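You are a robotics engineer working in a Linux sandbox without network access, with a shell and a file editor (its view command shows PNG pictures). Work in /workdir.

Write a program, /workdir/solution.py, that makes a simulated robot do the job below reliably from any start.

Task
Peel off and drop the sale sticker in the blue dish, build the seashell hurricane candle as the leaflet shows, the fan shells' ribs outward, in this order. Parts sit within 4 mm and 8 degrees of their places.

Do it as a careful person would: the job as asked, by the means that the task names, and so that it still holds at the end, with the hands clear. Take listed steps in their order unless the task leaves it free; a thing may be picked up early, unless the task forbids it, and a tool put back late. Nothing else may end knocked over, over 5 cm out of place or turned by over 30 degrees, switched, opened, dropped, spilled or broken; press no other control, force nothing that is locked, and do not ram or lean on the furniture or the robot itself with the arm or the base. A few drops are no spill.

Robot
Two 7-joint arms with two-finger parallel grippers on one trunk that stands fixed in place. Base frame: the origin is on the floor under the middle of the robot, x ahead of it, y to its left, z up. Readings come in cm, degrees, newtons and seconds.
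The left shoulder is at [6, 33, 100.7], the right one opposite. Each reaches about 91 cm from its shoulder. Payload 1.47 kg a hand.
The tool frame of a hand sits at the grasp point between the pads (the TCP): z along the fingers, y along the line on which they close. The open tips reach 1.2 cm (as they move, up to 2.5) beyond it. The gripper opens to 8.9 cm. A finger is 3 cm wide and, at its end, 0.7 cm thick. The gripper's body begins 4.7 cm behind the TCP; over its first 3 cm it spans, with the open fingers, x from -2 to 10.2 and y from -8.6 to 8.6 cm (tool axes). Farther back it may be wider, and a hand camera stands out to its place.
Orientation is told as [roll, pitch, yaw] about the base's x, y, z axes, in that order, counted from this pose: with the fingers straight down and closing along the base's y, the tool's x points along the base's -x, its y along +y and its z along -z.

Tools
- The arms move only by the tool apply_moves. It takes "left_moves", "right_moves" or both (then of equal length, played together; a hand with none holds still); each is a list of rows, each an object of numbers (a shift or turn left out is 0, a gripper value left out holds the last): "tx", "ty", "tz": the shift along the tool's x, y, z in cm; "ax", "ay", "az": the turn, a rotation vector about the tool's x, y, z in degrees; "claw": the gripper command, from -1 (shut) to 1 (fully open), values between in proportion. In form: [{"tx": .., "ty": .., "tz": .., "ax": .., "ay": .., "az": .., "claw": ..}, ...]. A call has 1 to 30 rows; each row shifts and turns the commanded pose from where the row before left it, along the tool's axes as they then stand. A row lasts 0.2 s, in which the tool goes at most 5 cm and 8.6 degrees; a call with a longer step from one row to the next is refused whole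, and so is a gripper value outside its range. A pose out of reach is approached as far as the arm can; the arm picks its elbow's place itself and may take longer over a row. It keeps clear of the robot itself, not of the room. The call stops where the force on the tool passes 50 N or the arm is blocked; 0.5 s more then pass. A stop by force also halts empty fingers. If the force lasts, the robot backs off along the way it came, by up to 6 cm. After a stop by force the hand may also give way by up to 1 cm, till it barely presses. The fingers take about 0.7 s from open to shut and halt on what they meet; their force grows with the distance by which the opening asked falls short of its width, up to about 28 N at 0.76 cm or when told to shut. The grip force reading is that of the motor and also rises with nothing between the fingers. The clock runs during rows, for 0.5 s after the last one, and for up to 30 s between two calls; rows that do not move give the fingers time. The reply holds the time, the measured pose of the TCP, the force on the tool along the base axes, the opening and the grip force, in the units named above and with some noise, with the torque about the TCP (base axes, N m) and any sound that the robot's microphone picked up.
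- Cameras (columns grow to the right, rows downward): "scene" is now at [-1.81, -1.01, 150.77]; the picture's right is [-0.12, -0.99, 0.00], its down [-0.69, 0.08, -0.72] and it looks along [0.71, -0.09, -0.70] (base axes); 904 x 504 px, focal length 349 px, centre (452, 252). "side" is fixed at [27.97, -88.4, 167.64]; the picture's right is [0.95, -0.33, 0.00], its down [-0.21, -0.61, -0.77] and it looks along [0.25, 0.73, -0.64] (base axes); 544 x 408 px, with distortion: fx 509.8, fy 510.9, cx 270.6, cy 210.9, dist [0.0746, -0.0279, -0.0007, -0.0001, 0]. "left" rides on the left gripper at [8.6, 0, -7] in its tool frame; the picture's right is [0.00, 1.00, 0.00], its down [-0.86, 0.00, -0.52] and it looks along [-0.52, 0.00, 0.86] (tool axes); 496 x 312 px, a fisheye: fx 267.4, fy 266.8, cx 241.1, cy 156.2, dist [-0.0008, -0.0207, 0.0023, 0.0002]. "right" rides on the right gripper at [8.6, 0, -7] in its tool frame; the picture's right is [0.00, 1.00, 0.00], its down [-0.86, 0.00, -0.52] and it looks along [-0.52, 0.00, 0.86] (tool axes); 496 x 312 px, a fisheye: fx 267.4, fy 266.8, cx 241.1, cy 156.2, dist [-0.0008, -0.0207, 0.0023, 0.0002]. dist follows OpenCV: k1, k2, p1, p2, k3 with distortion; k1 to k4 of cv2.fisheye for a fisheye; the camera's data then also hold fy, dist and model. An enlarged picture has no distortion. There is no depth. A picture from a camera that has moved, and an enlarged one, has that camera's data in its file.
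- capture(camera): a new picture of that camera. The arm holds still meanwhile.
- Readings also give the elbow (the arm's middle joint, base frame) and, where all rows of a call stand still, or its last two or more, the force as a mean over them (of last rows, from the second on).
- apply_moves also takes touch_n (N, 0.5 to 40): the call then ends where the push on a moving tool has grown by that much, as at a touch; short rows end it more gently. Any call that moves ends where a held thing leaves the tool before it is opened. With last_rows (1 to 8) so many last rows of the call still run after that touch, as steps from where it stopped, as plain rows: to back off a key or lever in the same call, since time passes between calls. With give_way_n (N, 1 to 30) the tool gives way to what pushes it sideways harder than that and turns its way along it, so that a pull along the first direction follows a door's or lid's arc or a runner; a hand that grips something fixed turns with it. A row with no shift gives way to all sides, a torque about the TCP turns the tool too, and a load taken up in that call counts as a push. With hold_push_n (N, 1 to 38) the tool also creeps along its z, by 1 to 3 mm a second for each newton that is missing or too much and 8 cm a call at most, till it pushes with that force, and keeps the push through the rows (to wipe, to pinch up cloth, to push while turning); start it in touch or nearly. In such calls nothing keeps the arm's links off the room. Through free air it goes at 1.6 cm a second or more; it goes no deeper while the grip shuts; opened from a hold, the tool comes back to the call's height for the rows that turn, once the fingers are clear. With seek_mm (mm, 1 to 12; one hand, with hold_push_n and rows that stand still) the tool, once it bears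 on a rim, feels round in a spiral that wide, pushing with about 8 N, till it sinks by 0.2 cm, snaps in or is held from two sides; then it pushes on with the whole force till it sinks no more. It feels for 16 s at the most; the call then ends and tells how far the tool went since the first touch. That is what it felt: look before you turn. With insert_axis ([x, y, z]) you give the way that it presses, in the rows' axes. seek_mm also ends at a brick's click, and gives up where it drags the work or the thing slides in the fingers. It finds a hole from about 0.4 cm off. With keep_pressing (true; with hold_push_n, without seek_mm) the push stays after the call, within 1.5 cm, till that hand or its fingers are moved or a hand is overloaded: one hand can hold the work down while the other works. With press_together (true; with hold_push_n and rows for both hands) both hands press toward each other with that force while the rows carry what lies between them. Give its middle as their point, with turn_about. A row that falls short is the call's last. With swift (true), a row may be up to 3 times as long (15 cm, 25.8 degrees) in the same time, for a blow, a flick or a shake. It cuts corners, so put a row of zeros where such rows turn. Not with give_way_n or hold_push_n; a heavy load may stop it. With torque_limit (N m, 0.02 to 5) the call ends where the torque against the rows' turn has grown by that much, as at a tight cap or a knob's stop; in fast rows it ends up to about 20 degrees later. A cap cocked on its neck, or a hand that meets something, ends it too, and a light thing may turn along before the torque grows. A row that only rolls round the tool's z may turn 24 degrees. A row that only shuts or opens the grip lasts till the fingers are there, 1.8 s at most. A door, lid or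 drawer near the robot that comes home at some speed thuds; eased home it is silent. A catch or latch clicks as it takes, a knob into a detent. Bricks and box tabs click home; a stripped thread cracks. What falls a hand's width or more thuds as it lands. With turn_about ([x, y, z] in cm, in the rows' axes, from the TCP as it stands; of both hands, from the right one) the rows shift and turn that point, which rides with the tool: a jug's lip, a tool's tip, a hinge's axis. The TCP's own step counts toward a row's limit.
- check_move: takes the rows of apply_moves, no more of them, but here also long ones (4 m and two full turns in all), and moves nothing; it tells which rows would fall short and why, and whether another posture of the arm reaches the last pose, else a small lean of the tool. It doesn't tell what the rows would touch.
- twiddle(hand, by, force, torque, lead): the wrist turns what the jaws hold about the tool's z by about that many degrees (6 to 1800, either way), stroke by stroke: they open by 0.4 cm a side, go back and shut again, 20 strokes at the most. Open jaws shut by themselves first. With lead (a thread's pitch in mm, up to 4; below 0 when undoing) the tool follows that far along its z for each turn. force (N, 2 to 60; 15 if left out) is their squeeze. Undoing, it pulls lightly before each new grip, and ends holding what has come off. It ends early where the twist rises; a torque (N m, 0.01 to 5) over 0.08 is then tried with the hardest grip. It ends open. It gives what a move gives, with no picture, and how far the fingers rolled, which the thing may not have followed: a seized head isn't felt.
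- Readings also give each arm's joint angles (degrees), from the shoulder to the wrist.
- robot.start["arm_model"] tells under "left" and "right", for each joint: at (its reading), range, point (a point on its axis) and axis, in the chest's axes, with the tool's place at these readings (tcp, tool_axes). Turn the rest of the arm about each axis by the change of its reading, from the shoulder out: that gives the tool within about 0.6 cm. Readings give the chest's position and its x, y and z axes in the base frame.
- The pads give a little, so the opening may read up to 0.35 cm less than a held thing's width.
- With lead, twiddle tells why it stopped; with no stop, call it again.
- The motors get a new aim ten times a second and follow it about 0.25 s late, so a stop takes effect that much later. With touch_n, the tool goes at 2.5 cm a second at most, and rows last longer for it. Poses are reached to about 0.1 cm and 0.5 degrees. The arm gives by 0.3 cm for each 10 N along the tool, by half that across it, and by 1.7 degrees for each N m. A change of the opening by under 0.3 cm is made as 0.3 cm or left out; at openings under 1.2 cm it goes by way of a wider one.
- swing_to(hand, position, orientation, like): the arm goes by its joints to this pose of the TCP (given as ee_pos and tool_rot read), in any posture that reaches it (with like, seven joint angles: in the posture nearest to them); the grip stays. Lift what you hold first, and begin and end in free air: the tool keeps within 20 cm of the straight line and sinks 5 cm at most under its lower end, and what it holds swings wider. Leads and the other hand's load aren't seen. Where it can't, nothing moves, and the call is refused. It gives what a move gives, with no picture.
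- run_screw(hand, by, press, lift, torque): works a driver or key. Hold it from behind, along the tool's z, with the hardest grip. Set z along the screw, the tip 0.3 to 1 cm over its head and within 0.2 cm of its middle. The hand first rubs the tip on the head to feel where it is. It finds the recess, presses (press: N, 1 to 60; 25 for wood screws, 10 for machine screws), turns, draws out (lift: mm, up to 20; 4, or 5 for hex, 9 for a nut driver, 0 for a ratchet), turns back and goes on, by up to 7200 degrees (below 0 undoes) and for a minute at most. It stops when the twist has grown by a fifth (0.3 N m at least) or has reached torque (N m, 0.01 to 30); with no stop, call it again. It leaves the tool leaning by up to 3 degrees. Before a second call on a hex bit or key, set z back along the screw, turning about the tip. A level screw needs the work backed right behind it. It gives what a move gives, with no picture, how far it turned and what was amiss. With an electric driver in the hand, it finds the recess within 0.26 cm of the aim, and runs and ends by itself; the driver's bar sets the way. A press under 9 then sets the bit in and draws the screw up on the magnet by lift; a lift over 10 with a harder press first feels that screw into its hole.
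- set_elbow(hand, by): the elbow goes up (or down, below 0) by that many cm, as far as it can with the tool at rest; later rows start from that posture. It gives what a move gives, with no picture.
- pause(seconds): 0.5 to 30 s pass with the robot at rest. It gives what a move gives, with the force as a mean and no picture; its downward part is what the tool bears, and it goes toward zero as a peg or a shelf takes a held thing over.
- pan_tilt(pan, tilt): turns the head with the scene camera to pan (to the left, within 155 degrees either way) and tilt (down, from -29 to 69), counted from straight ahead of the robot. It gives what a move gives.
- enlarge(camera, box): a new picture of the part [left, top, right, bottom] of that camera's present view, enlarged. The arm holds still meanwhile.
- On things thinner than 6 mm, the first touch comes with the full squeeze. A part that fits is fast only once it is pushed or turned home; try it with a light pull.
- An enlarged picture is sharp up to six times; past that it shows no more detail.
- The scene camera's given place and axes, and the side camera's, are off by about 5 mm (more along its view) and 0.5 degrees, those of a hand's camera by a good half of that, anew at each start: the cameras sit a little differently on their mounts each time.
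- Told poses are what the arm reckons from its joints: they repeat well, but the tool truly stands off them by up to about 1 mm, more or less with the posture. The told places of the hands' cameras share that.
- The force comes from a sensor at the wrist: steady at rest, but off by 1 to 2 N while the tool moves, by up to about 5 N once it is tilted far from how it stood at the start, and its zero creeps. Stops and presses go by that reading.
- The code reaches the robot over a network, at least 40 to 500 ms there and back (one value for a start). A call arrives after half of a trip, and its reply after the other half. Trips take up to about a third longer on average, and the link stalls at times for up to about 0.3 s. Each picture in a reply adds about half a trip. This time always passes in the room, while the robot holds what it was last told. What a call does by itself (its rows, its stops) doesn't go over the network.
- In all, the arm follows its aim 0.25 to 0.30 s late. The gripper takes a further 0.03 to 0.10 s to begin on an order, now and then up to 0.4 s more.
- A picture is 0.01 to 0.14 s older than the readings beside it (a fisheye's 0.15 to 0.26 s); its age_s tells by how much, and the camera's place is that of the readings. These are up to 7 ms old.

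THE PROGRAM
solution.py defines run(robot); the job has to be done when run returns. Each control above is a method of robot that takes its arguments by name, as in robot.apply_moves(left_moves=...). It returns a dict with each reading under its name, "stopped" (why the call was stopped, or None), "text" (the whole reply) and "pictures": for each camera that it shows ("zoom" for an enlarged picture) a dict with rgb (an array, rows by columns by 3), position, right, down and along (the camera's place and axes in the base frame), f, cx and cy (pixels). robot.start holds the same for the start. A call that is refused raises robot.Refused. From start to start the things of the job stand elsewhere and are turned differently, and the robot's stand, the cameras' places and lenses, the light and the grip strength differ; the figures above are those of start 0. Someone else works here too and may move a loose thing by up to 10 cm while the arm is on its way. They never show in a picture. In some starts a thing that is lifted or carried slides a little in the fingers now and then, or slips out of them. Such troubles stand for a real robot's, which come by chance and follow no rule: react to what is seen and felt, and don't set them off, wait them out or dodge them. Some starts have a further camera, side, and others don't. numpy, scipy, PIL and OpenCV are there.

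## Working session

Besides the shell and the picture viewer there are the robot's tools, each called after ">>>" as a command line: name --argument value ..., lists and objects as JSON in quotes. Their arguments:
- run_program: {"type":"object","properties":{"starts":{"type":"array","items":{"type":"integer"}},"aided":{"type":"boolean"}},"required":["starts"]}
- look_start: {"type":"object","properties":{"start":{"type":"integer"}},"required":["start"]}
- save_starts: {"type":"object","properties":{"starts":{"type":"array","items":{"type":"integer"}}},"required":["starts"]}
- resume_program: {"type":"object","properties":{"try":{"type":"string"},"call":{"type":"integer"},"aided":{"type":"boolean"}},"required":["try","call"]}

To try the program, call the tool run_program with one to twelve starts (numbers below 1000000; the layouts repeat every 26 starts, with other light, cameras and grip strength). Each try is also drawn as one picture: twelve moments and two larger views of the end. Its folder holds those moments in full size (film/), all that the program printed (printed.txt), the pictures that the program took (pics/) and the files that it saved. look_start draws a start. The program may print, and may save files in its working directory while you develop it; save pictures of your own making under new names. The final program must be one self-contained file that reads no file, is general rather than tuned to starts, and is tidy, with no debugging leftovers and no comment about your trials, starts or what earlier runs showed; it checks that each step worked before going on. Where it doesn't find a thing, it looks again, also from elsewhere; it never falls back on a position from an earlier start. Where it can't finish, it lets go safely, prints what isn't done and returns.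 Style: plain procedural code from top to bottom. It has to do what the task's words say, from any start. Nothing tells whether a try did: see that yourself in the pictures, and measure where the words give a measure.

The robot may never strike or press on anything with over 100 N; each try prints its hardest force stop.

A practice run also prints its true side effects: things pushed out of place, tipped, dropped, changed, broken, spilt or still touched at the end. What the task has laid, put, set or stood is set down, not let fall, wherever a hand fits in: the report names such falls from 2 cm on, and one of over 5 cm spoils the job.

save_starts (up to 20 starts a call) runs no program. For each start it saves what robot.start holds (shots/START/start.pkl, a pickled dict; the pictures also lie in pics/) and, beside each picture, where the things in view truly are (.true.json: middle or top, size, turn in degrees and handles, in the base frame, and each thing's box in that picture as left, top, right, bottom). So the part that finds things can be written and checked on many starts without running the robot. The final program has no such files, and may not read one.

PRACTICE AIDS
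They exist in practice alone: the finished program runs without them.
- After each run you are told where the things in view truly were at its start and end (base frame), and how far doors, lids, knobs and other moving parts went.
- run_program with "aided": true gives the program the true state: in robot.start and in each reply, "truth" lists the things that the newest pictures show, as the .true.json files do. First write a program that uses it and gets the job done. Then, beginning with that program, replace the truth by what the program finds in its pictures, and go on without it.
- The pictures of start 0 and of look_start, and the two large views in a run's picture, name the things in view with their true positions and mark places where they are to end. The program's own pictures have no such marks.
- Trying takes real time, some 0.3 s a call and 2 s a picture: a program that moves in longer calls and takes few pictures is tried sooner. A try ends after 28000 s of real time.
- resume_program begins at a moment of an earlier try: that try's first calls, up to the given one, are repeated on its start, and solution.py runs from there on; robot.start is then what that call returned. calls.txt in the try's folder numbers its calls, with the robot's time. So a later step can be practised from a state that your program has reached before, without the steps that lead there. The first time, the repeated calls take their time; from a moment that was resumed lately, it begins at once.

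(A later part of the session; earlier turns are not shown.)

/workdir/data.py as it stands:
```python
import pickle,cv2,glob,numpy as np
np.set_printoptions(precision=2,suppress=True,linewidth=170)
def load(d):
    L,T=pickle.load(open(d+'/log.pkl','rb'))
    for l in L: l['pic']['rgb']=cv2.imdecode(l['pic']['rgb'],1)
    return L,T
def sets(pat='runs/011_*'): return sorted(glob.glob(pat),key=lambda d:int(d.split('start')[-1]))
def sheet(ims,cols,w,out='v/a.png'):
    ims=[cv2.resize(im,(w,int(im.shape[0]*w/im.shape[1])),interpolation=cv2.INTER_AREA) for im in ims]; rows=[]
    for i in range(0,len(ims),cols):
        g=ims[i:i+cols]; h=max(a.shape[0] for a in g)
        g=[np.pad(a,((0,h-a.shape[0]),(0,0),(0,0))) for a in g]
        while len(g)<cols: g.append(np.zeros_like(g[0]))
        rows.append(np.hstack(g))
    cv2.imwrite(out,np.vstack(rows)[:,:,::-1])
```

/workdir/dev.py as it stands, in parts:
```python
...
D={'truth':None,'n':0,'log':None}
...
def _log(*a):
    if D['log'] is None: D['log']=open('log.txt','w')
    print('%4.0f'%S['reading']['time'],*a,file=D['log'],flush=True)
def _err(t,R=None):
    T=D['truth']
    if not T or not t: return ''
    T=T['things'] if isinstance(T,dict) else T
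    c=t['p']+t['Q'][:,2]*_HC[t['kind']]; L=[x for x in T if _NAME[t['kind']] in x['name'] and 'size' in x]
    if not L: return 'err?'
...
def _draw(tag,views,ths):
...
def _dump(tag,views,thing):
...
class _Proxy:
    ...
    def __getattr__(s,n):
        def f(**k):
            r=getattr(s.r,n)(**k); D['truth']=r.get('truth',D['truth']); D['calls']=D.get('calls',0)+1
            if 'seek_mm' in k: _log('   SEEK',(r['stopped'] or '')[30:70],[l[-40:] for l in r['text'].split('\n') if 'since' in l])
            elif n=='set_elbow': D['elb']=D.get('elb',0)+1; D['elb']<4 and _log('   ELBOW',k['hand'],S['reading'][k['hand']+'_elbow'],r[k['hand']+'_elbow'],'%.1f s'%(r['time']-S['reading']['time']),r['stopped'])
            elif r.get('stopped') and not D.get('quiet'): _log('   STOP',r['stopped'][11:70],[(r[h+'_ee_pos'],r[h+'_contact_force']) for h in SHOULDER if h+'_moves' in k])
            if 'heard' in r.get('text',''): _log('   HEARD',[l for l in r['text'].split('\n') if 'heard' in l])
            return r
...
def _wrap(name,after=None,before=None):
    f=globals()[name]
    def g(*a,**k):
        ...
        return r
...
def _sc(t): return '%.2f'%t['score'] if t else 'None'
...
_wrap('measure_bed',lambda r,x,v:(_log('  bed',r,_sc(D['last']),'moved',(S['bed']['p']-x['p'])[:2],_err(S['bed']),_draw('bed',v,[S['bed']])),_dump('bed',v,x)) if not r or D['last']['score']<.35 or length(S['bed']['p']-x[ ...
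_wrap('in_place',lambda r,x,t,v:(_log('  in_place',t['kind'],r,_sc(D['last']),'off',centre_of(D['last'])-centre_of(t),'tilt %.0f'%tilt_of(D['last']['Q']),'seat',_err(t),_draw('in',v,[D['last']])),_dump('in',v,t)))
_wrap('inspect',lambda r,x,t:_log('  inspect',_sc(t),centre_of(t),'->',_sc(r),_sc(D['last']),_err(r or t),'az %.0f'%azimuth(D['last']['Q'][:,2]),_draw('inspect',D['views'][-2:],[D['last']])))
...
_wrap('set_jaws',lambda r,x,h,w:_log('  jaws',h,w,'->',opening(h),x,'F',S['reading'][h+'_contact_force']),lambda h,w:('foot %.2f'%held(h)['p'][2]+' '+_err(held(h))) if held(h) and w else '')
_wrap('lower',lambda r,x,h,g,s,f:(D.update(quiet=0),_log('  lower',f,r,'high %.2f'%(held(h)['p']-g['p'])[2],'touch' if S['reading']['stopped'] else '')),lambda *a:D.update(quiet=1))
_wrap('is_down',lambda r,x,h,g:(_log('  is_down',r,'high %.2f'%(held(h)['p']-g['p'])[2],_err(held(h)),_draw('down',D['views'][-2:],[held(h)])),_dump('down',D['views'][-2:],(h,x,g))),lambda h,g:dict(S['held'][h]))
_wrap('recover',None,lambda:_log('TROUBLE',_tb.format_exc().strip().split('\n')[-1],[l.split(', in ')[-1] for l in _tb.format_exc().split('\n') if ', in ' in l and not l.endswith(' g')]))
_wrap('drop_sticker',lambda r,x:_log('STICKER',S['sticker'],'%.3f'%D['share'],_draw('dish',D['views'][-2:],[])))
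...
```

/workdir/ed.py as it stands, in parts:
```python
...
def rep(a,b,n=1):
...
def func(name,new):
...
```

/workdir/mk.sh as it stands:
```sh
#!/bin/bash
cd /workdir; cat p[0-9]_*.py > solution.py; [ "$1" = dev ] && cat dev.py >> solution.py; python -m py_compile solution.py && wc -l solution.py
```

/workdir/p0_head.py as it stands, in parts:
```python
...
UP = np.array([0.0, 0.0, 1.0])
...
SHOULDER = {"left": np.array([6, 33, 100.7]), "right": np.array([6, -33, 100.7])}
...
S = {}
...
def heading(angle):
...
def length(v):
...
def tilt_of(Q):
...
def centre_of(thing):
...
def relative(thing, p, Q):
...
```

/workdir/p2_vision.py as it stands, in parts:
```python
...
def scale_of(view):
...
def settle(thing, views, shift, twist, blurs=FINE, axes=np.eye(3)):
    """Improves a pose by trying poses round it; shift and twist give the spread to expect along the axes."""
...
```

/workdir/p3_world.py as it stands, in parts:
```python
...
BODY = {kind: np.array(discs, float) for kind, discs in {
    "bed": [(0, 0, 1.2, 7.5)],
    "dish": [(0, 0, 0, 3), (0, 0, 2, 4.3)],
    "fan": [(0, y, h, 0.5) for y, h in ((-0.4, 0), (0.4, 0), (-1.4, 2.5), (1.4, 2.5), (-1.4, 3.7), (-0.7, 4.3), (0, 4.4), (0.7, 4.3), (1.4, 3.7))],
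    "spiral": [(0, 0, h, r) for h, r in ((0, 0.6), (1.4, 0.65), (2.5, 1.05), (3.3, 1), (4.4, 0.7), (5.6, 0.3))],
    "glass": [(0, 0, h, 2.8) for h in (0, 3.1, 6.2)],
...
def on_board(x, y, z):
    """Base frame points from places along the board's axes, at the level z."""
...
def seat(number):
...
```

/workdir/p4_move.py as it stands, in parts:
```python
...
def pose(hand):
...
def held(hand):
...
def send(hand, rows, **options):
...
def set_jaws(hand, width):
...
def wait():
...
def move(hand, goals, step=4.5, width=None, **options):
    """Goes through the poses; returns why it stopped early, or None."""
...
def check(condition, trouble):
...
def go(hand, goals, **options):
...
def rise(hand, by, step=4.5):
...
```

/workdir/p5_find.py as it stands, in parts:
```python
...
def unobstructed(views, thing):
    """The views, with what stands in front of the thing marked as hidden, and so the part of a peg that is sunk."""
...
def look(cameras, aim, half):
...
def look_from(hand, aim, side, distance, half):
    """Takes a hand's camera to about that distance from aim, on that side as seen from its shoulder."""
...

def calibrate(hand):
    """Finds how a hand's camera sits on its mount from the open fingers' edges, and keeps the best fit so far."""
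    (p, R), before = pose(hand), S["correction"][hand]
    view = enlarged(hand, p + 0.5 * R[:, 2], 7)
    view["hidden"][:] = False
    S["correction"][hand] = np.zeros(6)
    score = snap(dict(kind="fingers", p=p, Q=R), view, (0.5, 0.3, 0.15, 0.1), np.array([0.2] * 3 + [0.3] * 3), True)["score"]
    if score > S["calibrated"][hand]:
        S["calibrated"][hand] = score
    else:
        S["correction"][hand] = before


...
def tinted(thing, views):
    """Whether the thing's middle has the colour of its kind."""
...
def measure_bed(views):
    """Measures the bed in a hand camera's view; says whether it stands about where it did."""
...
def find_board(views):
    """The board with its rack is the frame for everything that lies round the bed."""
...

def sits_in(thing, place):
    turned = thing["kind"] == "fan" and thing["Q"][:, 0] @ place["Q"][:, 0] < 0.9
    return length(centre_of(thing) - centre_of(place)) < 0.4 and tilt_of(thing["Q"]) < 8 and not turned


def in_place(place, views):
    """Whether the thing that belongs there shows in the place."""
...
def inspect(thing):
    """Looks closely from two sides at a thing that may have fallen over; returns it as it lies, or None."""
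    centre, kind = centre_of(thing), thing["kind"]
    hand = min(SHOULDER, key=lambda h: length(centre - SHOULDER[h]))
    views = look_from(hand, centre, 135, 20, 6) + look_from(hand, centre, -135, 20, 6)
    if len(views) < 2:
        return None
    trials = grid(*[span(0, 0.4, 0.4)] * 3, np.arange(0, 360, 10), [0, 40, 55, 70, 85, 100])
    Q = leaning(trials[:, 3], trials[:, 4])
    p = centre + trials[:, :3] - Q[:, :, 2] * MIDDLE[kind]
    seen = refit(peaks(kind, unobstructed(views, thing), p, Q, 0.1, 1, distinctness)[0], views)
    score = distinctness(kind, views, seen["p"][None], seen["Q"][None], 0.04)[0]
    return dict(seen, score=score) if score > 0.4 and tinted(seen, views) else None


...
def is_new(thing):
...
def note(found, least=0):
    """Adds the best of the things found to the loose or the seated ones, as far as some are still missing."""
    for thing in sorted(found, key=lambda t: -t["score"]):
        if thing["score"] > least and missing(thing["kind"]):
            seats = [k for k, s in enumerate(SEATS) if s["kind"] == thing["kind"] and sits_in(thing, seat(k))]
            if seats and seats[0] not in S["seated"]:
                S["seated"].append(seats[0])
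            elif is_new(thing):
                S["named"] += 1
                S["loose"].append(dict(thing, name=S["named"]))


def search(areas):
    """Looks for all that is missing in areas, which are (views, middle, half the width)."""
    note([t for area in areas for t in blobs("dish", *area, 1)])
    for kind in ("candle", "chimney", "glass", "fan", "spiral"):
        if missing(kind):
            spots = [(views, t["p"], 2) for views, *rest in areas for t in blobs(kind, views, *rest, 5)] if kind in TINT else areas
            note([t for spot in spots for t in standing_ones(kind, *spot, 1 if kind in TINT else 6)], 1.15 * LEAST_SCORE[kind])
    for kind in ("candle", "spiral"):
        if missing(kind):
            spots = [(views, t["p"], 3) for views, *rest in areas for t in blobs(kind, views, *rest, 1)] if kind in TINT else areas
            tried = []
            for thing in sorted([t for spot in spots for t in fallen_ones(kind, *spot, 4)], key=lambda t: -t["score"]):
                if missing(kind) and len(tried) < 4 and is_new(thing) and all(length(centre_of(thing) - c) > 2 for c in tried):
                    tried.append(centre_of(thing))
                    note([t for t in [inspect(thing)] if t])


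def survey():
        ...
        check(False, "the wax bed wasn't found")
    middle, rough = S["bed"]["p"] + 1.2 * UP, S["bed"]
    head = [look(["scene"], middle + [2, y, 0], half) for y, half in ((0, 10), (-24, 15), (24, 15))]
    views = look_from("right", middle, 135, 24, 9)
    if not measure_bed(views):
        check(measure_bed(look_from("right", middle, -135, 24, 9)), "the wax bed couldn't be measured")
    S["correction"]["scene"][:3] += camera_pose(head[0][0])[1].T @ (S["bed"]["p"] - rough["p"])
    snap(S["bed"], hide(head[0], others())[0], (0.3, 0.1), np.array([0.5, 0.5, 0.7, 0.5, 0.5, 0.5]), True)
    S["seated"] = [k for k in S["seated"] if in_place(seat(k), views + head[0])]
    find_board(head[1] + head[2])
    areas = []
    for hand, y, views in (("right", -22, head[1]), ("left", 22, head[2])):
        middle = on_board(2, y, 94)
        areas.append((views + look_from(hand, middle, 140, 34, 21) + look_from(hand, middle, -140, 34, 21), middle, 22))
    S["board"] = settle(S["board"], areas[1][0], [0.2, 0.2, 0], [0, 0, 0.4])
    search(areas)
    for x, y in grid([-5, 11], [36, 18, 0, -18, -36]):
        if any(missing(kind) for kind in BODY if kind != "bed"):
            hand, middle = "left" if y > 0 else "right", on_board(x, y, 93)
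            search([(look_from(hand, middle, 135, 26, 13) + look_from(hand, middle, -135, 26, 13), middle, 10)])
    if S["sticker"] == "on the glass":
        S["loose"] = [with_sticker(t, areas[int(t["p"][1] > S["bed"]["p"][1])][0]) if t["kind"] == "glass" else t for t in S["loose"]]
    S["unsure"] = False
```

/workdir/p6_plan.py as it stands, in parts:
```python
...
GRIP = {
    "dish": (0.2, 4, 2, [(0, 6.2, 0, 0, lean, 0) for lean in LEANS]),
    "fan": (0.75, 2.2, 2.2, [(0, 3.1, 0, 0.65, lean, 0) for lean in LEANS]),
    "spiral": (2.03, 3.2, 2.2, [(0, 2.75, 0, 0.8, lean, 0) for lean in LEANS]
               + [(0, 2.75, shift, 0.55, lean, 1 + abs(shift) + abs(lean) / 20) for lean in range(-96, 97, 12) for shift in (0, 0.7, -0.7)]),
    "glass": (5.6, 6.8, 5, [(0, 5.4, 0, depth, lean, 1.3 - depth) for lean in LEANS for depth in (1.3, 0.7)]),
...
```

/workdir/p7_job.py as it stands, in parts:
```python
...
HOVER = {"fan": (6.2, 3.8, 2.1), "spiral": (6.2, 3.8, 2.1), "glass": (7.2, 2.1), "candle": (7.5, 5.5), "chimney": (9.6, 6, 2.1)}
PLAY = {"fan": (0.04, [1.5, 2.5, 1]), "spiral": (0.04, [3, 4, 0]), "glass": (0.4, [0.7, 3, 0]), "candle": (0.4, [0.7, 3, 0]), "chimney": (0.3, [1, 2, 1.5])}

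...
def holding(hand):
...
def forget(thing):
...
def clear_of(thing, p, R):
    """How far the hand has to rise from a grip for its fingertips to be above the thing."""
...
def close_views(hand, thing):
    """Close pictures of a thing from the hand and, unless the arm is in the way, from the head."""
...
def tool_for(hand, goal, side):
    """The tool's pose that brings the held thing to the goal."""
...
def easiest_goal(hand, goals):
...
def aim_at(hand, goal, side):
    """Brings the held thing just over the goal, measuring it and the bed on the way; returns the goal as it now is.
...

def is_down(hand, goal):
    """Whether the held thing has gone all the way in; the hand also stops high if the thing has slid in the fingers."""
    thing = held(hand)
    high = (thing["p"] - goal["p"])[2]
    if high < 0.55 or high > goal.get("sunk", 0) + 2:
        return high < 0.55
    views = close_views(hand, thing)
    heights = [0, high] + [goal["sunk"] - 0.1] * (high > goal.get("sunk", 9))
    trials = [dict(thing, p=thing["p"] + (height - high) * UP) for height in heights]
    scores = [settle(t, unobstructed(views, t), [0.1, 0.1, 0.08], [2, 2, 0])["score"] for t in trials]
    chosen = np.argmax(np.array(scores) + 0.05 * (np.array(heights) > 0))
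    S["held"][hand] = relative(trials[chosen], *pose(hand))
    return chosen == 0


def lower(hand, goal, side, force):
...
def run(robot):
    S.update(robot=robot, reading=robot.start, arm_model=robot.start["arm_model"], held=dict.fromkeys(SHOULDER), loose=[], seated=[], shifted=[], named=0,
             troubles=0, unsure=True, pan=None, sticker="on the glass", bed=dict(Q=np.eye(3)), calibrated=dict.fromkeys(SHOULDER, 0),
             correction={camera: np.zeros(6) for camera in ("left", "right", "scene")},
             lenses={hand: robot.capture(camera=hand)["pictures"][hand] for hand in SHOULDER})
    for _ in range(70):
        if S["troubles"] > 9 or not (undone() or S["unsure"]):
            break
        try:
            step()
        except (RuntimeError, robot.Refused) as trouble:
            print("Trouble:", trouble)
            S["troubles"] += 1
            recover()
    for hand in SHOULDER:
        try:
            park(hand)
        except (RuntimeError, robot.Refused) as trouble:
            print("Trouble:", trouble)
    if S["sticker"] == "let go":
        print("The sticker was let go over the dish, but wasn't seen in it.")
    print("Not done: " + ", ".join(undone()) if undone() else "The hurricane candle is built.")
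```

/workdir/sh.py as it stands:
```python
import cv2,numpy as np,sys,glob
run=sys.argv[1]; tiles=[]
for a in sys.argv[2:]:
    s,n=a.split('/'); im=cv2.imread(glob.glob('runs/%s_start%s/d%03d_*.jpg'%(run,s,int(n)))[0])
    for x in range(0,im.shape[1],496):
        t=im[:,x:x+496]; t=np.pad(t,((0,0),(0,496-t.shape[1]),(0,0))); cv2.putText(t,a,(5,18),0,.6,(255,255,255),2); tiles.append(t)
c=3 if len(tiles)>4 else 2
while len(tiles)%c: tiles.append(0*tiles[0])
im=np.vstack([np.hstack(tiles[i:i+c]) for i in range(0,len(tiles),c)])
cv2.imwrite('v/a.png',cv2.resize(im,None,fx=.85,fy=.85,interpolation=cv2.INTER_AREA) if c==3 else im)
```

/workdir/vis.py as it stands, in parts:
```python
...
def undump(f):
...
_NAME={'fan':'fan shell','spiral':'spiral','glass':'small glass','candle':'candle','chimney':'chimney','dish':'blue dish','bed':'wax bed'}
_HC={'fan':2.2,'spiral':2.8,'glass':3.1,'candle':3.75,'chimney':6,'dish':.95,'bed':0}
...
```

```bash
cd /workdir && tail -40 runs/019_start1/log.txt; echo ======; tail -40 runs/019_start5/log.txt
```

```text
 661   sight fan 0.70 0.70 moved 0.06 err[0.09 0.12 0.  ] t0/0 yaw-2 #54
 665   sight fan 0.62 0.62 moved 0.04 err[0.07 0.15 0.  ] t0/0 yaw-2 #55
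 667   jaws left 0 -> 0.76  F [0.0, 0.0, -0.2]
 678   held 0.41 before err[-0.22 -0.05 -0.06] t0/1 yaw-1 after err[-0.07 -0.1  -0.07] t2/1 yaw-2 #56
 683   held 0.43 before err[-0.04 -0.08  0.  ] t0/1 yaw-2 after err[-0.07 -0.09 -0.03] t1/1 yaw-2 #57
 689   lower 3 True high 0.08 touch
 690   jaws left 2.2 -> 2.15 foot 93.48 err[-0.09  0.06  0.08] t0/2 yaw-2 F [0.2, -0.2, -0.1]
 694   in_place fan True 0.72 off [-0.01 -0.18  0.  ] tilt 3 seat err[0.01 0.11 0.  ] t0/0 yaw-0 #58
 694 PICK call 381 left fan  [56.4 30.4 94.8] tilt 0 -> 2 side 90 (0, 3.1, 0, 0.65, -24) cost 6.4
 700   sight fan 0.73 0.73 moved 0.11 err[0.03 0.12 0.  ] t0/0 yaw-2 #59
 705   sight fan 0.64 0.64 moved 0.04 err[-0.01  0.12  0.  ] t0/0 yaw-1 #60
 707   jaws left 0 -> 0.76  F [-0.4, -0.3, -0.1]
 717   held 0.51 before err[-0.08 -0.11  0.01] t0/1 yaw0 after err[-0.03 -0.21  0.05] t4/1 yaw-1 #61
 722   held 0.31 before err[ 0.05 -0.13 -0.  ] t0/3 yaw-1 after err[ 0.07 -0.12 -0.  ] t0/3 yaw-1 #62
 727   lower 3 False high 1.00 touch
 728   lower 4 False high 0.80 touch
 730 CRASH Traceback (most recent call last):
  File "solution.py", line 1611, in run
    try: _run(_Proxy(robot))
         ~~~~^^^^^^^^^^^^^^^
  File "solution.py", line 1518, in run
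    step()
    ~~~~^^
  File "solution.py", line 1506, in step
    transfer(next_move(undone()[0]))
    ~~~~~~~~^^^^^^^^^^^^^^^^^^^^^^^^
  File "solution.py", line 1350, in transfer
    place(plan["hand"], [plan["goal"]])
    ~~~~~^^^^^^^^^^^^^^^^^^^^^^^^^^^^^^
  File "solution.py", line 1321, in place
    if lower(hand, goal, side, 3) or sunk and lower(hand, goal, side, 4) or is_down(hand, goal):
                                                                            ~~~~~~~^^^^^^^^^^^^
  File "solution.py", line 1582, in g
    r=f(*a,**k)
  File "solution.py", line 1296, in is_down
    heights = [0, high] + [goal["sunk"] - 0.1] * (high > goal.get("sunk", 9))
                          ~~~~~~~~~~~~~~~~~~~~~^~~~~~~~~~~~~~~~~~~~~~~~~~~~~~
TypeError: can't multiply sequence by non-int of type 'numpy.bool'

 730 END ['fan', 'spiral', 'spiral', 'spiral', 'spiral', 'glass', 'candle', 'chimney'] troubles 1 cpu 74
======
 226   sight fan 0.53 0.53 moved 0.17 err[ 0.03 -0.13  0.  ] t0/0 yaw3 #19
 231   sight fan 0.62 0.62 moved 0.06 err[-0.03 -0.13  0.  ] t0/0 yaw2 #20
 233   jaws left 0 -> 0.77  F [0.0, -0.2, 0.1]
 244   held 0.69 before err[ 0.11 -0.01 -0.22] t0/5 yaw1 after err[ 0.15 -0.16 -0.24] t4/5 yaw1 #21
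 250   held 0.55 before err[ 0.19 -0.14 -0.2 ] t0/3 yaw1 after err[ 0.2  -0.13 -0.2 ] t2/3 yaw1 #22
 256   lower 3 True high 0.29 touch
 257   jaws left 2.2 -> 2.21 foot 93.69 err[ 0.16 -0.23  0.19] t0/5 yaw2 F [0.4, -0.1, 0.0]
 261   in_place fan True 0.66 off [-0.09 -0.1   0.17] tilt 1 seat err[ 0.05 -0.02  0.  ] t0/0 yaw2 #23
 261 PICK call 175 left fan  [61.4 23.4 94.8] tilt 0 -> 3 side 90 (0, 3.1, 0, 0.65, 0) cost -0.7
 266   sight fan 0.54 0.54 moved 0.17 err[-0.   -0.15  0.  ] t0/0 yaw-0 #24
 271   sight fan 0.59 0.59 moved 0.14 err[-0.01 -0.02  0.  ] t0/0 yaw-1 #25
 273   jaws left 0 -> 0.77  F [0.0, -0.2, 0.2]
 286   held 0.45 before err[-0.07 -0.06  0.05] t0/3 yaw-1 after err[-0.06 -0.1   0.04] t4/3 yaw-1 #26
 291   held 0.51 before err[-0.02 -0.09 -0.03] t0/2 yaw-1 after err[-0.1 -0.1 -0. ] t1/2 yaw-1 #27
 296   lower 3 False high 1.00 touch
 298   lower 4 False high 0.83 touch
 299 CRASH Traceback (most recent call last):
  File "solution.py", line 1611, in run
    try: _run(_Proxy(robot))
         ~~~~^^^^^^^^^^^^^^^
  File "solution.py", line 1518, in run
    step()
    ~~~~^^
  File "solution.py", line 1506, in step
    transfer(next_move(undone()[0]))
    ~~~~~~~~^^^^^^^^^^^^^^^^^^^^^^^^
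  File "solution.py", line 1350, in transfer
    place(plan["hand"], [plan["goal"]])
    ~~~~~^^^^^^^^^^^^^^^^^^^^^^^^^^^^^^
  File "solution.py", line 1321, in place
    if lower(hand, goal, side, 3) or sunk and lower(hand, goal, side, 4) or is_down(hand, goal):
                                                                            ~~~~~~~^^^^^^^^^^^^
  File "solution.py", line 1582, in g
    r=f(*a,**k)
  File "solution.py", line 1296, in is_down
    heights = [0, high] + [goal["sunk"] - 0.1] * (high > goal.get("sunk", 9))
                          ~~~~~~~~~~~~~~~~~~~~~^~~~~~~~~~~~~~~~~~~~~~~~~~~~~~
TypeError: can't multiply sequence by non-int of type 'numpy.bool'

 299 END ['fan', 'fan', 'spiral', 'spiral', 'spiral', 'spiral', 'glass', 'candle', 'chimney'] troubles 0 cpu 22
```

```bash
cd /workdir && python sh.py 019 1/62 5/27 && grep -c . runs/019_start1/log.txt && grep -n "lower\|in_place" runs/019_start{1,3,5,6}/log.txt | cut -c1-170 | head -90
```

```text
104
runs/019_start1/log.txt:17: 201   lower 3 True high -0.02 touch
runs/019_start1/log.txt:31: 282   lower 3 True high 0.05 touch
runs/019_start1/log.txt:41: 328   lower 3 True high -0.08 touch
runs/019_start1/log.txt:43: 333   in_place fan False 0.64 off [0.02 0.07 0.01] tilt 2 seat err[-0.07 -0.04  0.  ] t0/0 yaw-1 #26
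runs/019_start1/log.txt:45: 357   in_place fan False 0.52 off [ 0.09 -0.02  0.06] tilt 1 seat err[-0.09  0.07  0.  ] t0/0 yaw-0 #27
runs/019_start1/log.txt:62: 649   lower 3 True high 0.04 touch
runs/019_start1/log.txt:64: 654   in_place fan True 0.64 off [-0.05  0.13 -0.  ] tilt 2 seat err[ 0.04 -0.12  0.  ] t0/0 yaw0 #53
runs/019_start1/log.txt:71: 689   lower 3 True high 0.08 touch
runs/019_start1/log.txt:73: 694   in_place fan True 0.72 off [-0.01 -0.18  0.  ] tilt 3 seat err[0.01 0.11 0.  ] t0/0 yaw-0 #58
runs/019_start1/log.txt:80: 727   lower 3 False high 1.00 touch
runs/019_start1/log.txt:81: 728   lower 4 False high 0.80 touch
runs/019_start1/log.txt:96:    if lower(hand, goal, side, 3) or sunk and lower(hand, goal, side, 4) or is_down(hand, goal):
runs/019_start3/log.txt:18: 156   lower 3 True high 0.05 touch
runs/019_start3/log.txt:27: 199   lower 3 False high 0.80 touch
runs/019_start3/log.txt:28: 202   lower 4 True high -0.03 touch
runs/019_start3/log.txt:30: 207   in_place fan True 0.76 off [0.02 0.05 0.05] tilt 2 seat err[ 0.01 -0.19  0.  ] t0/0 yaw-0 #17
runs/019_start3/log.txt:37: 243   lower 3 True high 0.08 touch
runs/019_start3/log.txt:39: 248   in_place fan True 0.70 off [-0.05 -0.02  0.12] tilt 2 seat err[ 0.07 -0.02  0.  ] t0/0 yaw-0 #22
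runs/019_start3/log.txt:46: 283   lower 3 True high -0.07 
runs/019_start3/log.txt:48: 289   in_place fan True 0.68 off [ 0.13 -0.1   0.07] tilt 1 seat err[-0.11  0.06  0.  ] t0/0 yaw-0 #27
runs/019_start3/log.txt:55: 327   lower 3 True high 0.11 touch
runs/019_start3/log.txt:57: 332   in_place fan False 0.73 off [0.1  0.02 0.  ] tilt 2 seat err[-0.1  -0.12  0.  ] t0/0 yaw1 #32
runs/019_start3/log.txt:59: 359   in_place fan True 0.76 off [-0.    0.06 -0.01] tilt 1 seat err[ 0.1  -0.14  0.  ] t0/0 yaw0 #33
runs/019_start3/log.txt:60: 359   in_place fan True 0.76 off [-0.16 -0.05  0.08] tilt 1 seat err[0.24 0.03 0.  ] t0/0 yaw0 #34
runs/019_start3/log.txt:61: 359   in_place fan False 0.56 off [ 0.03 -0.2   0.03] tilt 2 seat err[0.07 0.16 0.  ] t0/0 yaw0 #35
runs/019_start3/log.txt:62: 359   in_place fan False 0.50 off [0.06 0.   0.04] tilt 3 seat err[ 0.04 -0.01  0.  ] t0/0 yaw0 #36
runs/019_start3/log.txt:78: 627   lower 3 True high 0.08 touch
runs/019_start3/log.txt:80: 632   in_place spiral True 0.67 off [0.06 0.04 0.04] tilt 0 seat err[ 0.06 -0.13  0.  ] t0/0 #61
runs/019_start3/log.txt:87: 679   lower 3 True high 0.06 touch
runs/019_start3/log.txt:89: 685   in_place spiral True 0.55 off [-0.04  0.08  0.13] tilt 1 seat err[-0.02 -0.17  0.  ] t0/0 #66
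runs/019_start3/log.txt:96: 722   lower 3 True high 0.07 touch
runs/019_start3/log.txt:98: 728   in_place spiral True 0.61 off [0.   0.03 0.1 ] tilt 1 seat err[-0.12 -0.05  0.  ] t0/0 #71
runs/019_start3/log.txt:105: 764   lower 3 True high 0.10 touch
runs/019_start3/log.txt:107: 770   in_place spiral True 0.54 off [0.01 0.03 0.1 ] tilt 1 seat err[-0.06 -0.03  0.  ] t0/0 #76
runs/019_start3/log.txt:114: 816   lower 3 True high 0.04 touch
runs/019_start3/log.txt:116: 821   in_place glass True 0.70 off [-0.02 -0.02  0.04] tilt 0 seat err[ 0.1  -0.03  0.  ] t0/0 #81
runs/019_start3/log.txt:123: 852   lower 3 True high -0.23 
runs/019_start3/log.txt:125: 857   in_place candle True 0.73 off [ 0.21 -0.09 -0.01] tilt 3 seat err[-0.04  0.   -0.05] t0/0 #86
runs/019_start3/log.txt:134: 897   lower 3 True high 0.02 touch
runs/019_start3/log.txt:136: 903   in_place chimney True 0.61 off [ 0.08  0.13 -0.01] tilt 1 seat err[-0.1  -0.25  0.  ] t0/0 #93
runs/019_start5/log.txt:19: 170   lower 3 True high 0.14 touch
runs/019_start5/log.txt:28: 214   lower 3 True high -0.02 touch
runs/019_start5/log.txt:30: 219   in_place fan True 0.74 off [ 0.08 -0.02  0.06] tilt 2 seat err[-0.04 -0.04  0.  ] t0/0 yaw-0 #18
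runs/019_start5/log.txt:37: 256   lower 3 True high 0.29 touch
runs/019_start5/log.txt:39: 261   in_place fan True 0.66 off [-0.09 -0.1   0.17] tilt 1 seat err[ 0.05 -0.02  0.  ] t0/0 yaw2 #23
runs/019_start5/log.txt:46: 296   lower 3 False high 1.00 touch
runs/019_start5/log.txt:47: 298   lower 4 False high 0.83 touch
runs/019_start5/log.txt:62:    if lower(hand, goal, side, 3) or sunk and lower(hand, goal, side, 4) or is_down(hand, goal):
runs/019_start6/log.txt:19: 149   lower 3 True high 0.02 touch
runs/019_start6/log.txt:27: 191   lower 3 True high 0.03 touch
runs/019_start6/log.txt:29: 196   in_place fan False 0.69 off [ 0.15 -0.03 -0.03] tilt 3 seat err[-0.16  0.07  0.  ] t0/0 yaw-0 #17
runs/019_start6/log.txt:31: 220   in_place fan False 0.51 off [ 0.09 -0.09  0.09] tilt 4 seat err[-0.18  0.03  0.  ] t0/0 yaw-0 #18
runs/019_start6/log.txt:50: 518   lower 3 True high 0.06 touch
runs/019_start6/log.txt:69: 832   lower 3 True high -0.04 touch
runs/019_start6/log.txt:71: 837   in_place fan True 0.69 off [-0.   -0.1  -0.03] tilt 2 seat err[0.02 0.08 0.  ] t0/0 yaw1 #74
runs/019_start6/log.txt:78: 868   lower 3 True high 0.07 touch
runs/019_start6/log.txt:80: 872   in_place fan True 0.66 off [-0.07 -0.02 -0.  ] tilt 2 seat err[ 0.19 -0.04  0.  ] t0/0 yaw0 #79
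runs/019_start6/log.txt:88: 911   lower 3 True high 0.07 touch
```

View /workdir/v/a.png

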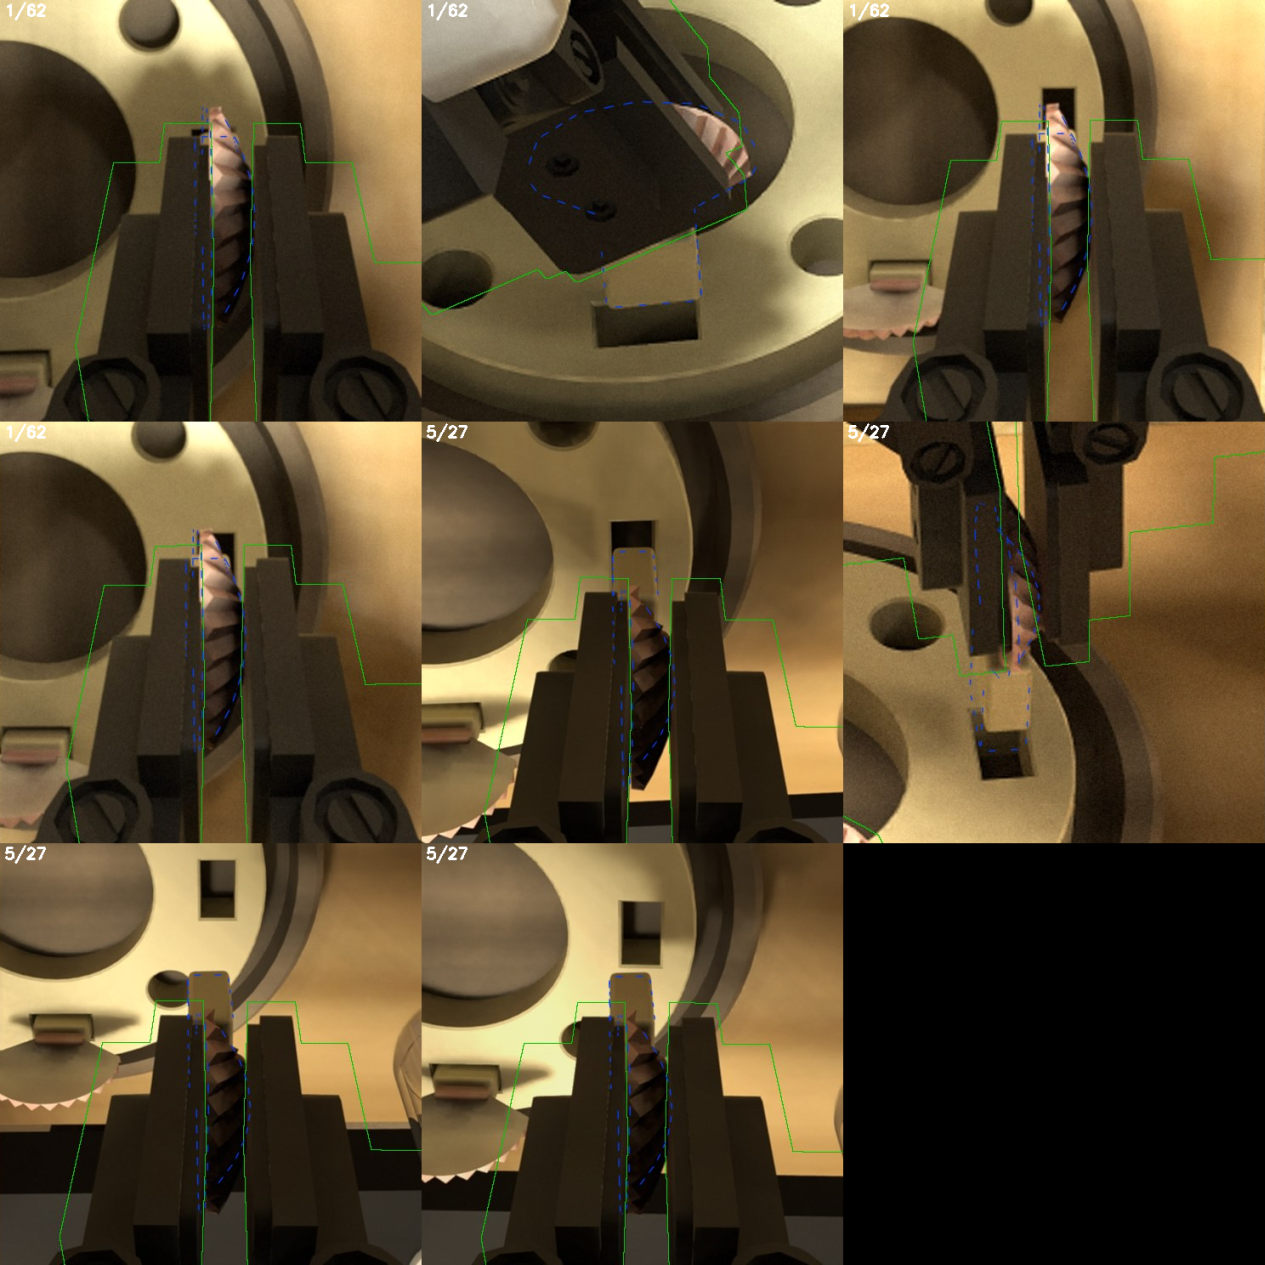

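```bash
cd /workdir && cat > t20.py <<'EOF'
exec(open('vis.py').read())
import sys
res={}
for f in sorted(glob.glob('runs/01[89]_start*/d*_in.pkl')):
    V,t,T=undump(f)
    wide=len(V)==2 and scale_of(V[0])<35
    ks=range(11) if wide else [t['seat']]
    for k in ks:
        pl=seat(k); c=pl['p']+pl['Q'][:,2]*_HC[pl['kind']]
        there=any(_NAME[pl['kind']] in x['name'] and 'size' in x and length(c-x['centre'])<.6 for x in T)
        seen=settle(pl,unobstructed(V,pl),[.1]*3,[2,2,0])
        res.setdefault((pl['kind'],wide,there),[]).append(round(float(seen['score']),2))
for k in sorted(res): print(k,sorted(set(res[k])))
EOF
python t20.py
```

```text
('candle', np.False_, True) [0.66, 0.73]
('candle', np.True_, False) [0.12, 0.14, 0.16, 0.17, 0.2, 0.22, 0.39, 0.49]
('candle', np.True_, True) [0.74]
('chimney', np.True_, False) [0.08, 0.09, 0.13, 0.14, 0.15, 0.17, 0.19, 0.2, 0.22]
('chimney', np.True_, True) [0.61]
('fan', np.False_, False) [0.21, 0.22, 0.24]
('fan', False, True) [0.48, 0.61, 0.62, 0.64, 0.66, 0.68, 0.69, 0.7, 0.72, 0.73, 0.74, 0.76, 0.84, 0.85]
('fan', np.True_, False) [0.14, 0.15, 0.17, 0.18, 0.19, 0.24, 0.25, 0.26, 0.27, 0.28, 0.3, 0.31, 0.35, 0.36, 0.45, 0.47]
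('fan', np.True_, True) [0.34, 0.36, 0.41, 0.5, 0.51, 0.52, 0.54, 0.55, 0.56, 0.57, 0.58, 0.61, 0.63, 0.65, 0.66, 0.68, 0.69, 0.7, 0.76]
('glass', False, True) [0.7]
('glass', np.True_, False) [0.18, 0.19, 0.21, 0.22, 0.23, 0.24, 0.25]
('glass', np.True_, True) [0.5, 0.55, 0.66, 0.7]
('spiral', False, True) [0.48, 0.54, 0.55, 0.56, 0.57, 0.59, 0.6, 0.61, 0.64, 0.67]
('spiral', np.True_, False) [0.1, 0.13, 0.14, 0.15, 0.16, 0.18, 0.19, 0.24, 0.26, 0.28, 0.29, 0.31, 0.33, 0.34, 0.35, 0.36]
('spiral', np.True_, True) [0.37, 0.42, 0.43, 0.44, 0.46, 0.48, 0.51, 0.53, 0.54, 0.58, 0.64, 0.66, 0.67, 0.7]
```

```bash
cd /workdir && cat > e1.py <<'EOF'
from ed import *
func('in_place','''
def in_seat(number, views):
    """The part as it shows in its seat, straight or not, or None."""
    place = seat(number)
    seen = settle(place, unobstructed(views, place), [0.12, 0.12, 0.12], [2.5, 2.5, 0])
    if seen["score"] > 0.38 and (place["kind"] != "candle" or tinted(seen, views)):
        return {key: seen[key] for key in ("kind", "p", "Q", "score")}
''')
rep('''    S["seated"] = [k for k in S["seated"] if in_place(seat(k), views + head[0])]
    find_board(head[1] + head[2])
''','''    find_board(head[1] + head[2])
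    if S["in doubt"] is not None:
        S["seated"] = [k for k in S["seated"] if k != S["in doubt"]]
        note([in_seat(S["in doubt"], both_sides(centre_of(seat(S["in doubt"])), 20, 8) + head[0])])
        S["in doubt"] = None
''')
rep('''    hand = min(SHOULDER, key=lambda h: length(centre - SHOULDER[h]))
    views = look_from(hand, centre, 135, 20, 6) + look_from(hand, centre, -135, 20, 6)
''','''    views = both_sides(centre, 20, 6)
''')
rep('''def calibrate(hand):''','''def both_sides(aim, distance, half):
    hand = min(SHOULDER, key=lambda h: length(aim - SHOULDER[h]))
    return look_from(hand, aim, 135, distance, half) + look_from(hand, aim, -135, distance, half)


def calibrate(hand):''')
rep('''            hand, middle = "left" if y > 0 else "right", on_board(x, y, 93)
            search([(look_from(hand, middle, 135, 26, 13) + look_from(hand, middle, -135, 26, 13), middle, 10)])
''','''            search([(both_sides(on_board(x, y, 93), 26, 13), on_board(x, y, 93), 10)])
''')
rep('''    for thing in sorted(found, key=lambda t: -t["score"]):
        if thing["score"] > least''','''    for thing in sorted(filter(None, found), key=lambda t: -t["score"]):
        if thing["score"] > least''')
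rep('''note([t for t in [inspect(thing)] if t])''','''note([inspect(thing)])''')
rep('"fan": (0.04, [1.5, 2.5, 1])','"fan": (0.04, [1.5, 1.2, 0.5])')
func('is_down','''
def is_down(hand, goal):
    """Whether the held thing has gone all the way in; the hand also stops high if the thing has slid in the fingers."""
    thing, sunk = held(hand), goal.get("sunk", 0)
    high = (thing["p"] - goal["p"])[2]
    if high < 0.55 or high > sunk + 2:
        return high < 0.55
    views = close_views(hand, thing)
    heights = [0, high, sunk - 0.1] if high > sunk > 0 else [0, high]
    trials = [dict(thing, p=thing["p"] + (height - high) * UP) for height in heights]
    scores = [settle(t, unobstructed(views, t), [0.1, 0.1, 0.08], [2, 2, 0])["score"] for t in trials]
    chosen = np.argmax(np.array(scores) + 0.05 * (np.array(heights) > 0))
    S["held"][hand] = relative(trials[chosen], *pose(hand))
    return chosen == 0
''')
func('lower','''
def lower(hand, goal, side, aside=0):
    """Lowers the held thing straight into its place, or a little aside, with two light pushes; says whether it went in."""
    (p, R), sunk = tool_for(hand, goal, side), goal.get("sunk", 0)
    if np.any(aside):
        rise(hand, sunk + 0.4 - (pose(hand)[0] - p)[2], 0.6)
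    go(hand, [(p + aside + (sunk + 0.6) * UP, R)], step=0.3, touch_n=3)
    wait()
    for force in (3, 4) if sunk else (3,):
        move(hand, [(p + aside - 0.3 * UP, R)], step=0.4 if sunk > 2 else 0.16, touch_n=force)
        check(holding(hand), f"the {goal['kind']} left the fingers")
        if (held(hand)["p"] - goal["p"])[2] < 0.55:
            return True
    return False
''')
func('place','''
def insert(hand, goal, side):
    """Brings the held thing into the goal. If it lands on a rim, taps round that spot, aims anew, and at last feels for the hole."""
    for attempt in range(3):
        goal, side = aim_at(hand, goal, side)
        if lower(hand, goal, side) or is_down(hand, goal):
            return goal
        if "sunk" in goal:
            ring = heading(np.array([0, 180, 90, 270]) + 45 * attempt) @ goal["Q"].T
            if any(lower(hand, goal, side, aside) for aside in ring * (0.1 + 0.04 * attempt + 0.04 * BODY[goal["kind"]][:, 3].max())):
                return goal
            if attempt == 2:
                send(hand, [{"tx": 0.0}] * 5, hold_push_n=5, seek_mm=3, insert_axis=[float(v) for v in -pose(hand)[1][2]])
            if is_down(hand, goal):
                return goal
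        rise(hand, 1.5, 0.6)
    check(False, f"the {goal['kind']} didn't go into its place")


def place(hand, goals):
    """Sets the held thing down at the easiest of the goals, and looks how it sits."""
    goal, side = easiest_goal(hand, goals)
    kind, S["in doubt"] = goal["kind"], goal.get("seat")
    goal = insert(hand, goal, side)
    thing = dict(held(hand), p=goal["p"], Q=held(hand)["Q"] if goal.get("sticker") else goal["Q"])
    set_jaws(hand, GRIP[kind][1])
    S["held"][hand] = None
    check(not rise(hand, clear_of(thing, *pose(hand)), 1.5), "the hand didn't come free")
    if "seat" in goal:
        S["seated"].append(goal["seat"])
        measure_bed(look([hand], S["bed"]["p"] + UP, 9))
        seen = in_seat(goal["seat"], close_views(hand, goal))
        forget(goal)
    else:
        seen = dict(kind=kind, p=thing["p"], Q=thing["Q"], sticker=goal.get("sticker", False), score=1)
        seen = inspect(seen) if tilt_of(goal["Q"]) > 30 else seen
    check(seen, f"the {kind} isn't where it was set")
    note([seen])
    S["in doubt"] = None
''')
rep('''troubles=0, unsure=True,''','''troubles=0, unsure=True,''')
rep('''             lenses={hand: robot.capture(camera=hand)["pictures"][hand] for hand in SHOULDER})
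''','''             lenses={hand: robot.capture(camera=hand)["pictures"][hand] for hand in SHOULDER})
    S["in doubt"] = None
''')
rep('''_wrap('in_place',lambda r,x,t,v:(_log('  in_place',t['kind'],r,_sc(D['last']),'off',centre_of(D['last'])-centre_of(t),'tilt %.0f'%tilt_of(D['last']['Q']),'seat',_err(t),_draw('in',v,[D['last']])),_dump('in',v,t)))''',
'''_wrap('in_seat',lambda r,x,k,v:(_log('  in_seat',k,bool(r),r and sits_in(r,seat(k)),_sc(D['last']),'off',centre_of(D['last'])-centre_of(seat(k)),'tilt %.0f'%tilt_of(D['last']['Q']),'seat',_err(seat(k)),_draw('in',v,[D['last']])),_dump('in',v,seat(k))))''')
rep('''_wrap('lower',lambda r,x,h,g,s,f:(D.update(quiet=0),_log('  lower',f,r,'high %.2f'%(held(h)['p']-g['p'])[2],'touch' if S['reading']['stopped'] else '')),lambda *a:D.update(quiet=1))''',
'''_wrap('lower',lambda r,x,h,g,s,a=0:(_log('  lower',a@g['Q'] if np.any(a) else '',r,'high %.2f'%(held(h)['p']-g['p'])[2],*D['touches']),D.update(quiet=0)),lambda h,g,*a:D.update(quiet=1,touches=[],goal=g,hand=h))''')
rep('''            elif r.get('stopped') and not D.get('quiet'):''','''            elif r.get('stopped') and D.get('quiet'): D['touches'].append('z%.2f F%s'%(r[D['hand']+'_ee_pos'][2],(np.array(r[D['hand']+'_contact_force'])@D['goal']['Q']).round(1)))
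            elif r.get('stopped'):''')
rep("_wrap('recover',None,lambda:_log(","_wrap('recover',None,lambda:D.update(quiet=0) or _log(")
EOF
python e1.py && ./mk.sh dev && grep -n "in_place\|in doubt" p*.py dev.py
```

```text
1635 solution.py
p5_find.py:394:    if S["in doubt"] is not None:
p5_find.py:395:        S["seated"] = [k for k in S["seated"] if k != S["in doubt"]]
p5_find.py:396:        note([in_seat(S["in doubt"], both_sides(centre_of(seat(S["in doubt"])), 20, 8) + head[0])])
p5_find.py:397:        S["in doubt"] = None
p7_job.py:187:    kind, S["in doubt"] = goal["kind"], goal.get("seat")
p7_job.py:203:    S["in doubt"] = None
p7_job.py:373:    S["in doubt"] = None
```

```bash
cd /workdir && cat > e2.py <<'EOF'
from ed import *
rep('''        return {key: seen[key] for key in ("kind", "p", "Q", "score")}''','''        return dict(kind=seen["kind"], p=seen["p"], Q=seen["Q"], score=1)''')
rep('''            elif is_new(thing):
                S["named"]''','''            elif thing["score"] == 1 or is_new(thing):
                S["named"]''')
func('sits_in','''
def sits_in(thing, place):
    turned = thing["kind"] == "fan" and thing["Q"][:, 0] @ place["Q"][:, 0] < 0.9
    slack = 0.6 if thing["kind"] in ("candle", "chimney") else 0.4
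    return length(centre_of(thing) - centre_of(place)) < slack and tilt_of(thing["Q"]) < 8 and not turned
''')
EOF
python e2.py && ./mk.sh dev
```

```text
1636 solution.py
```

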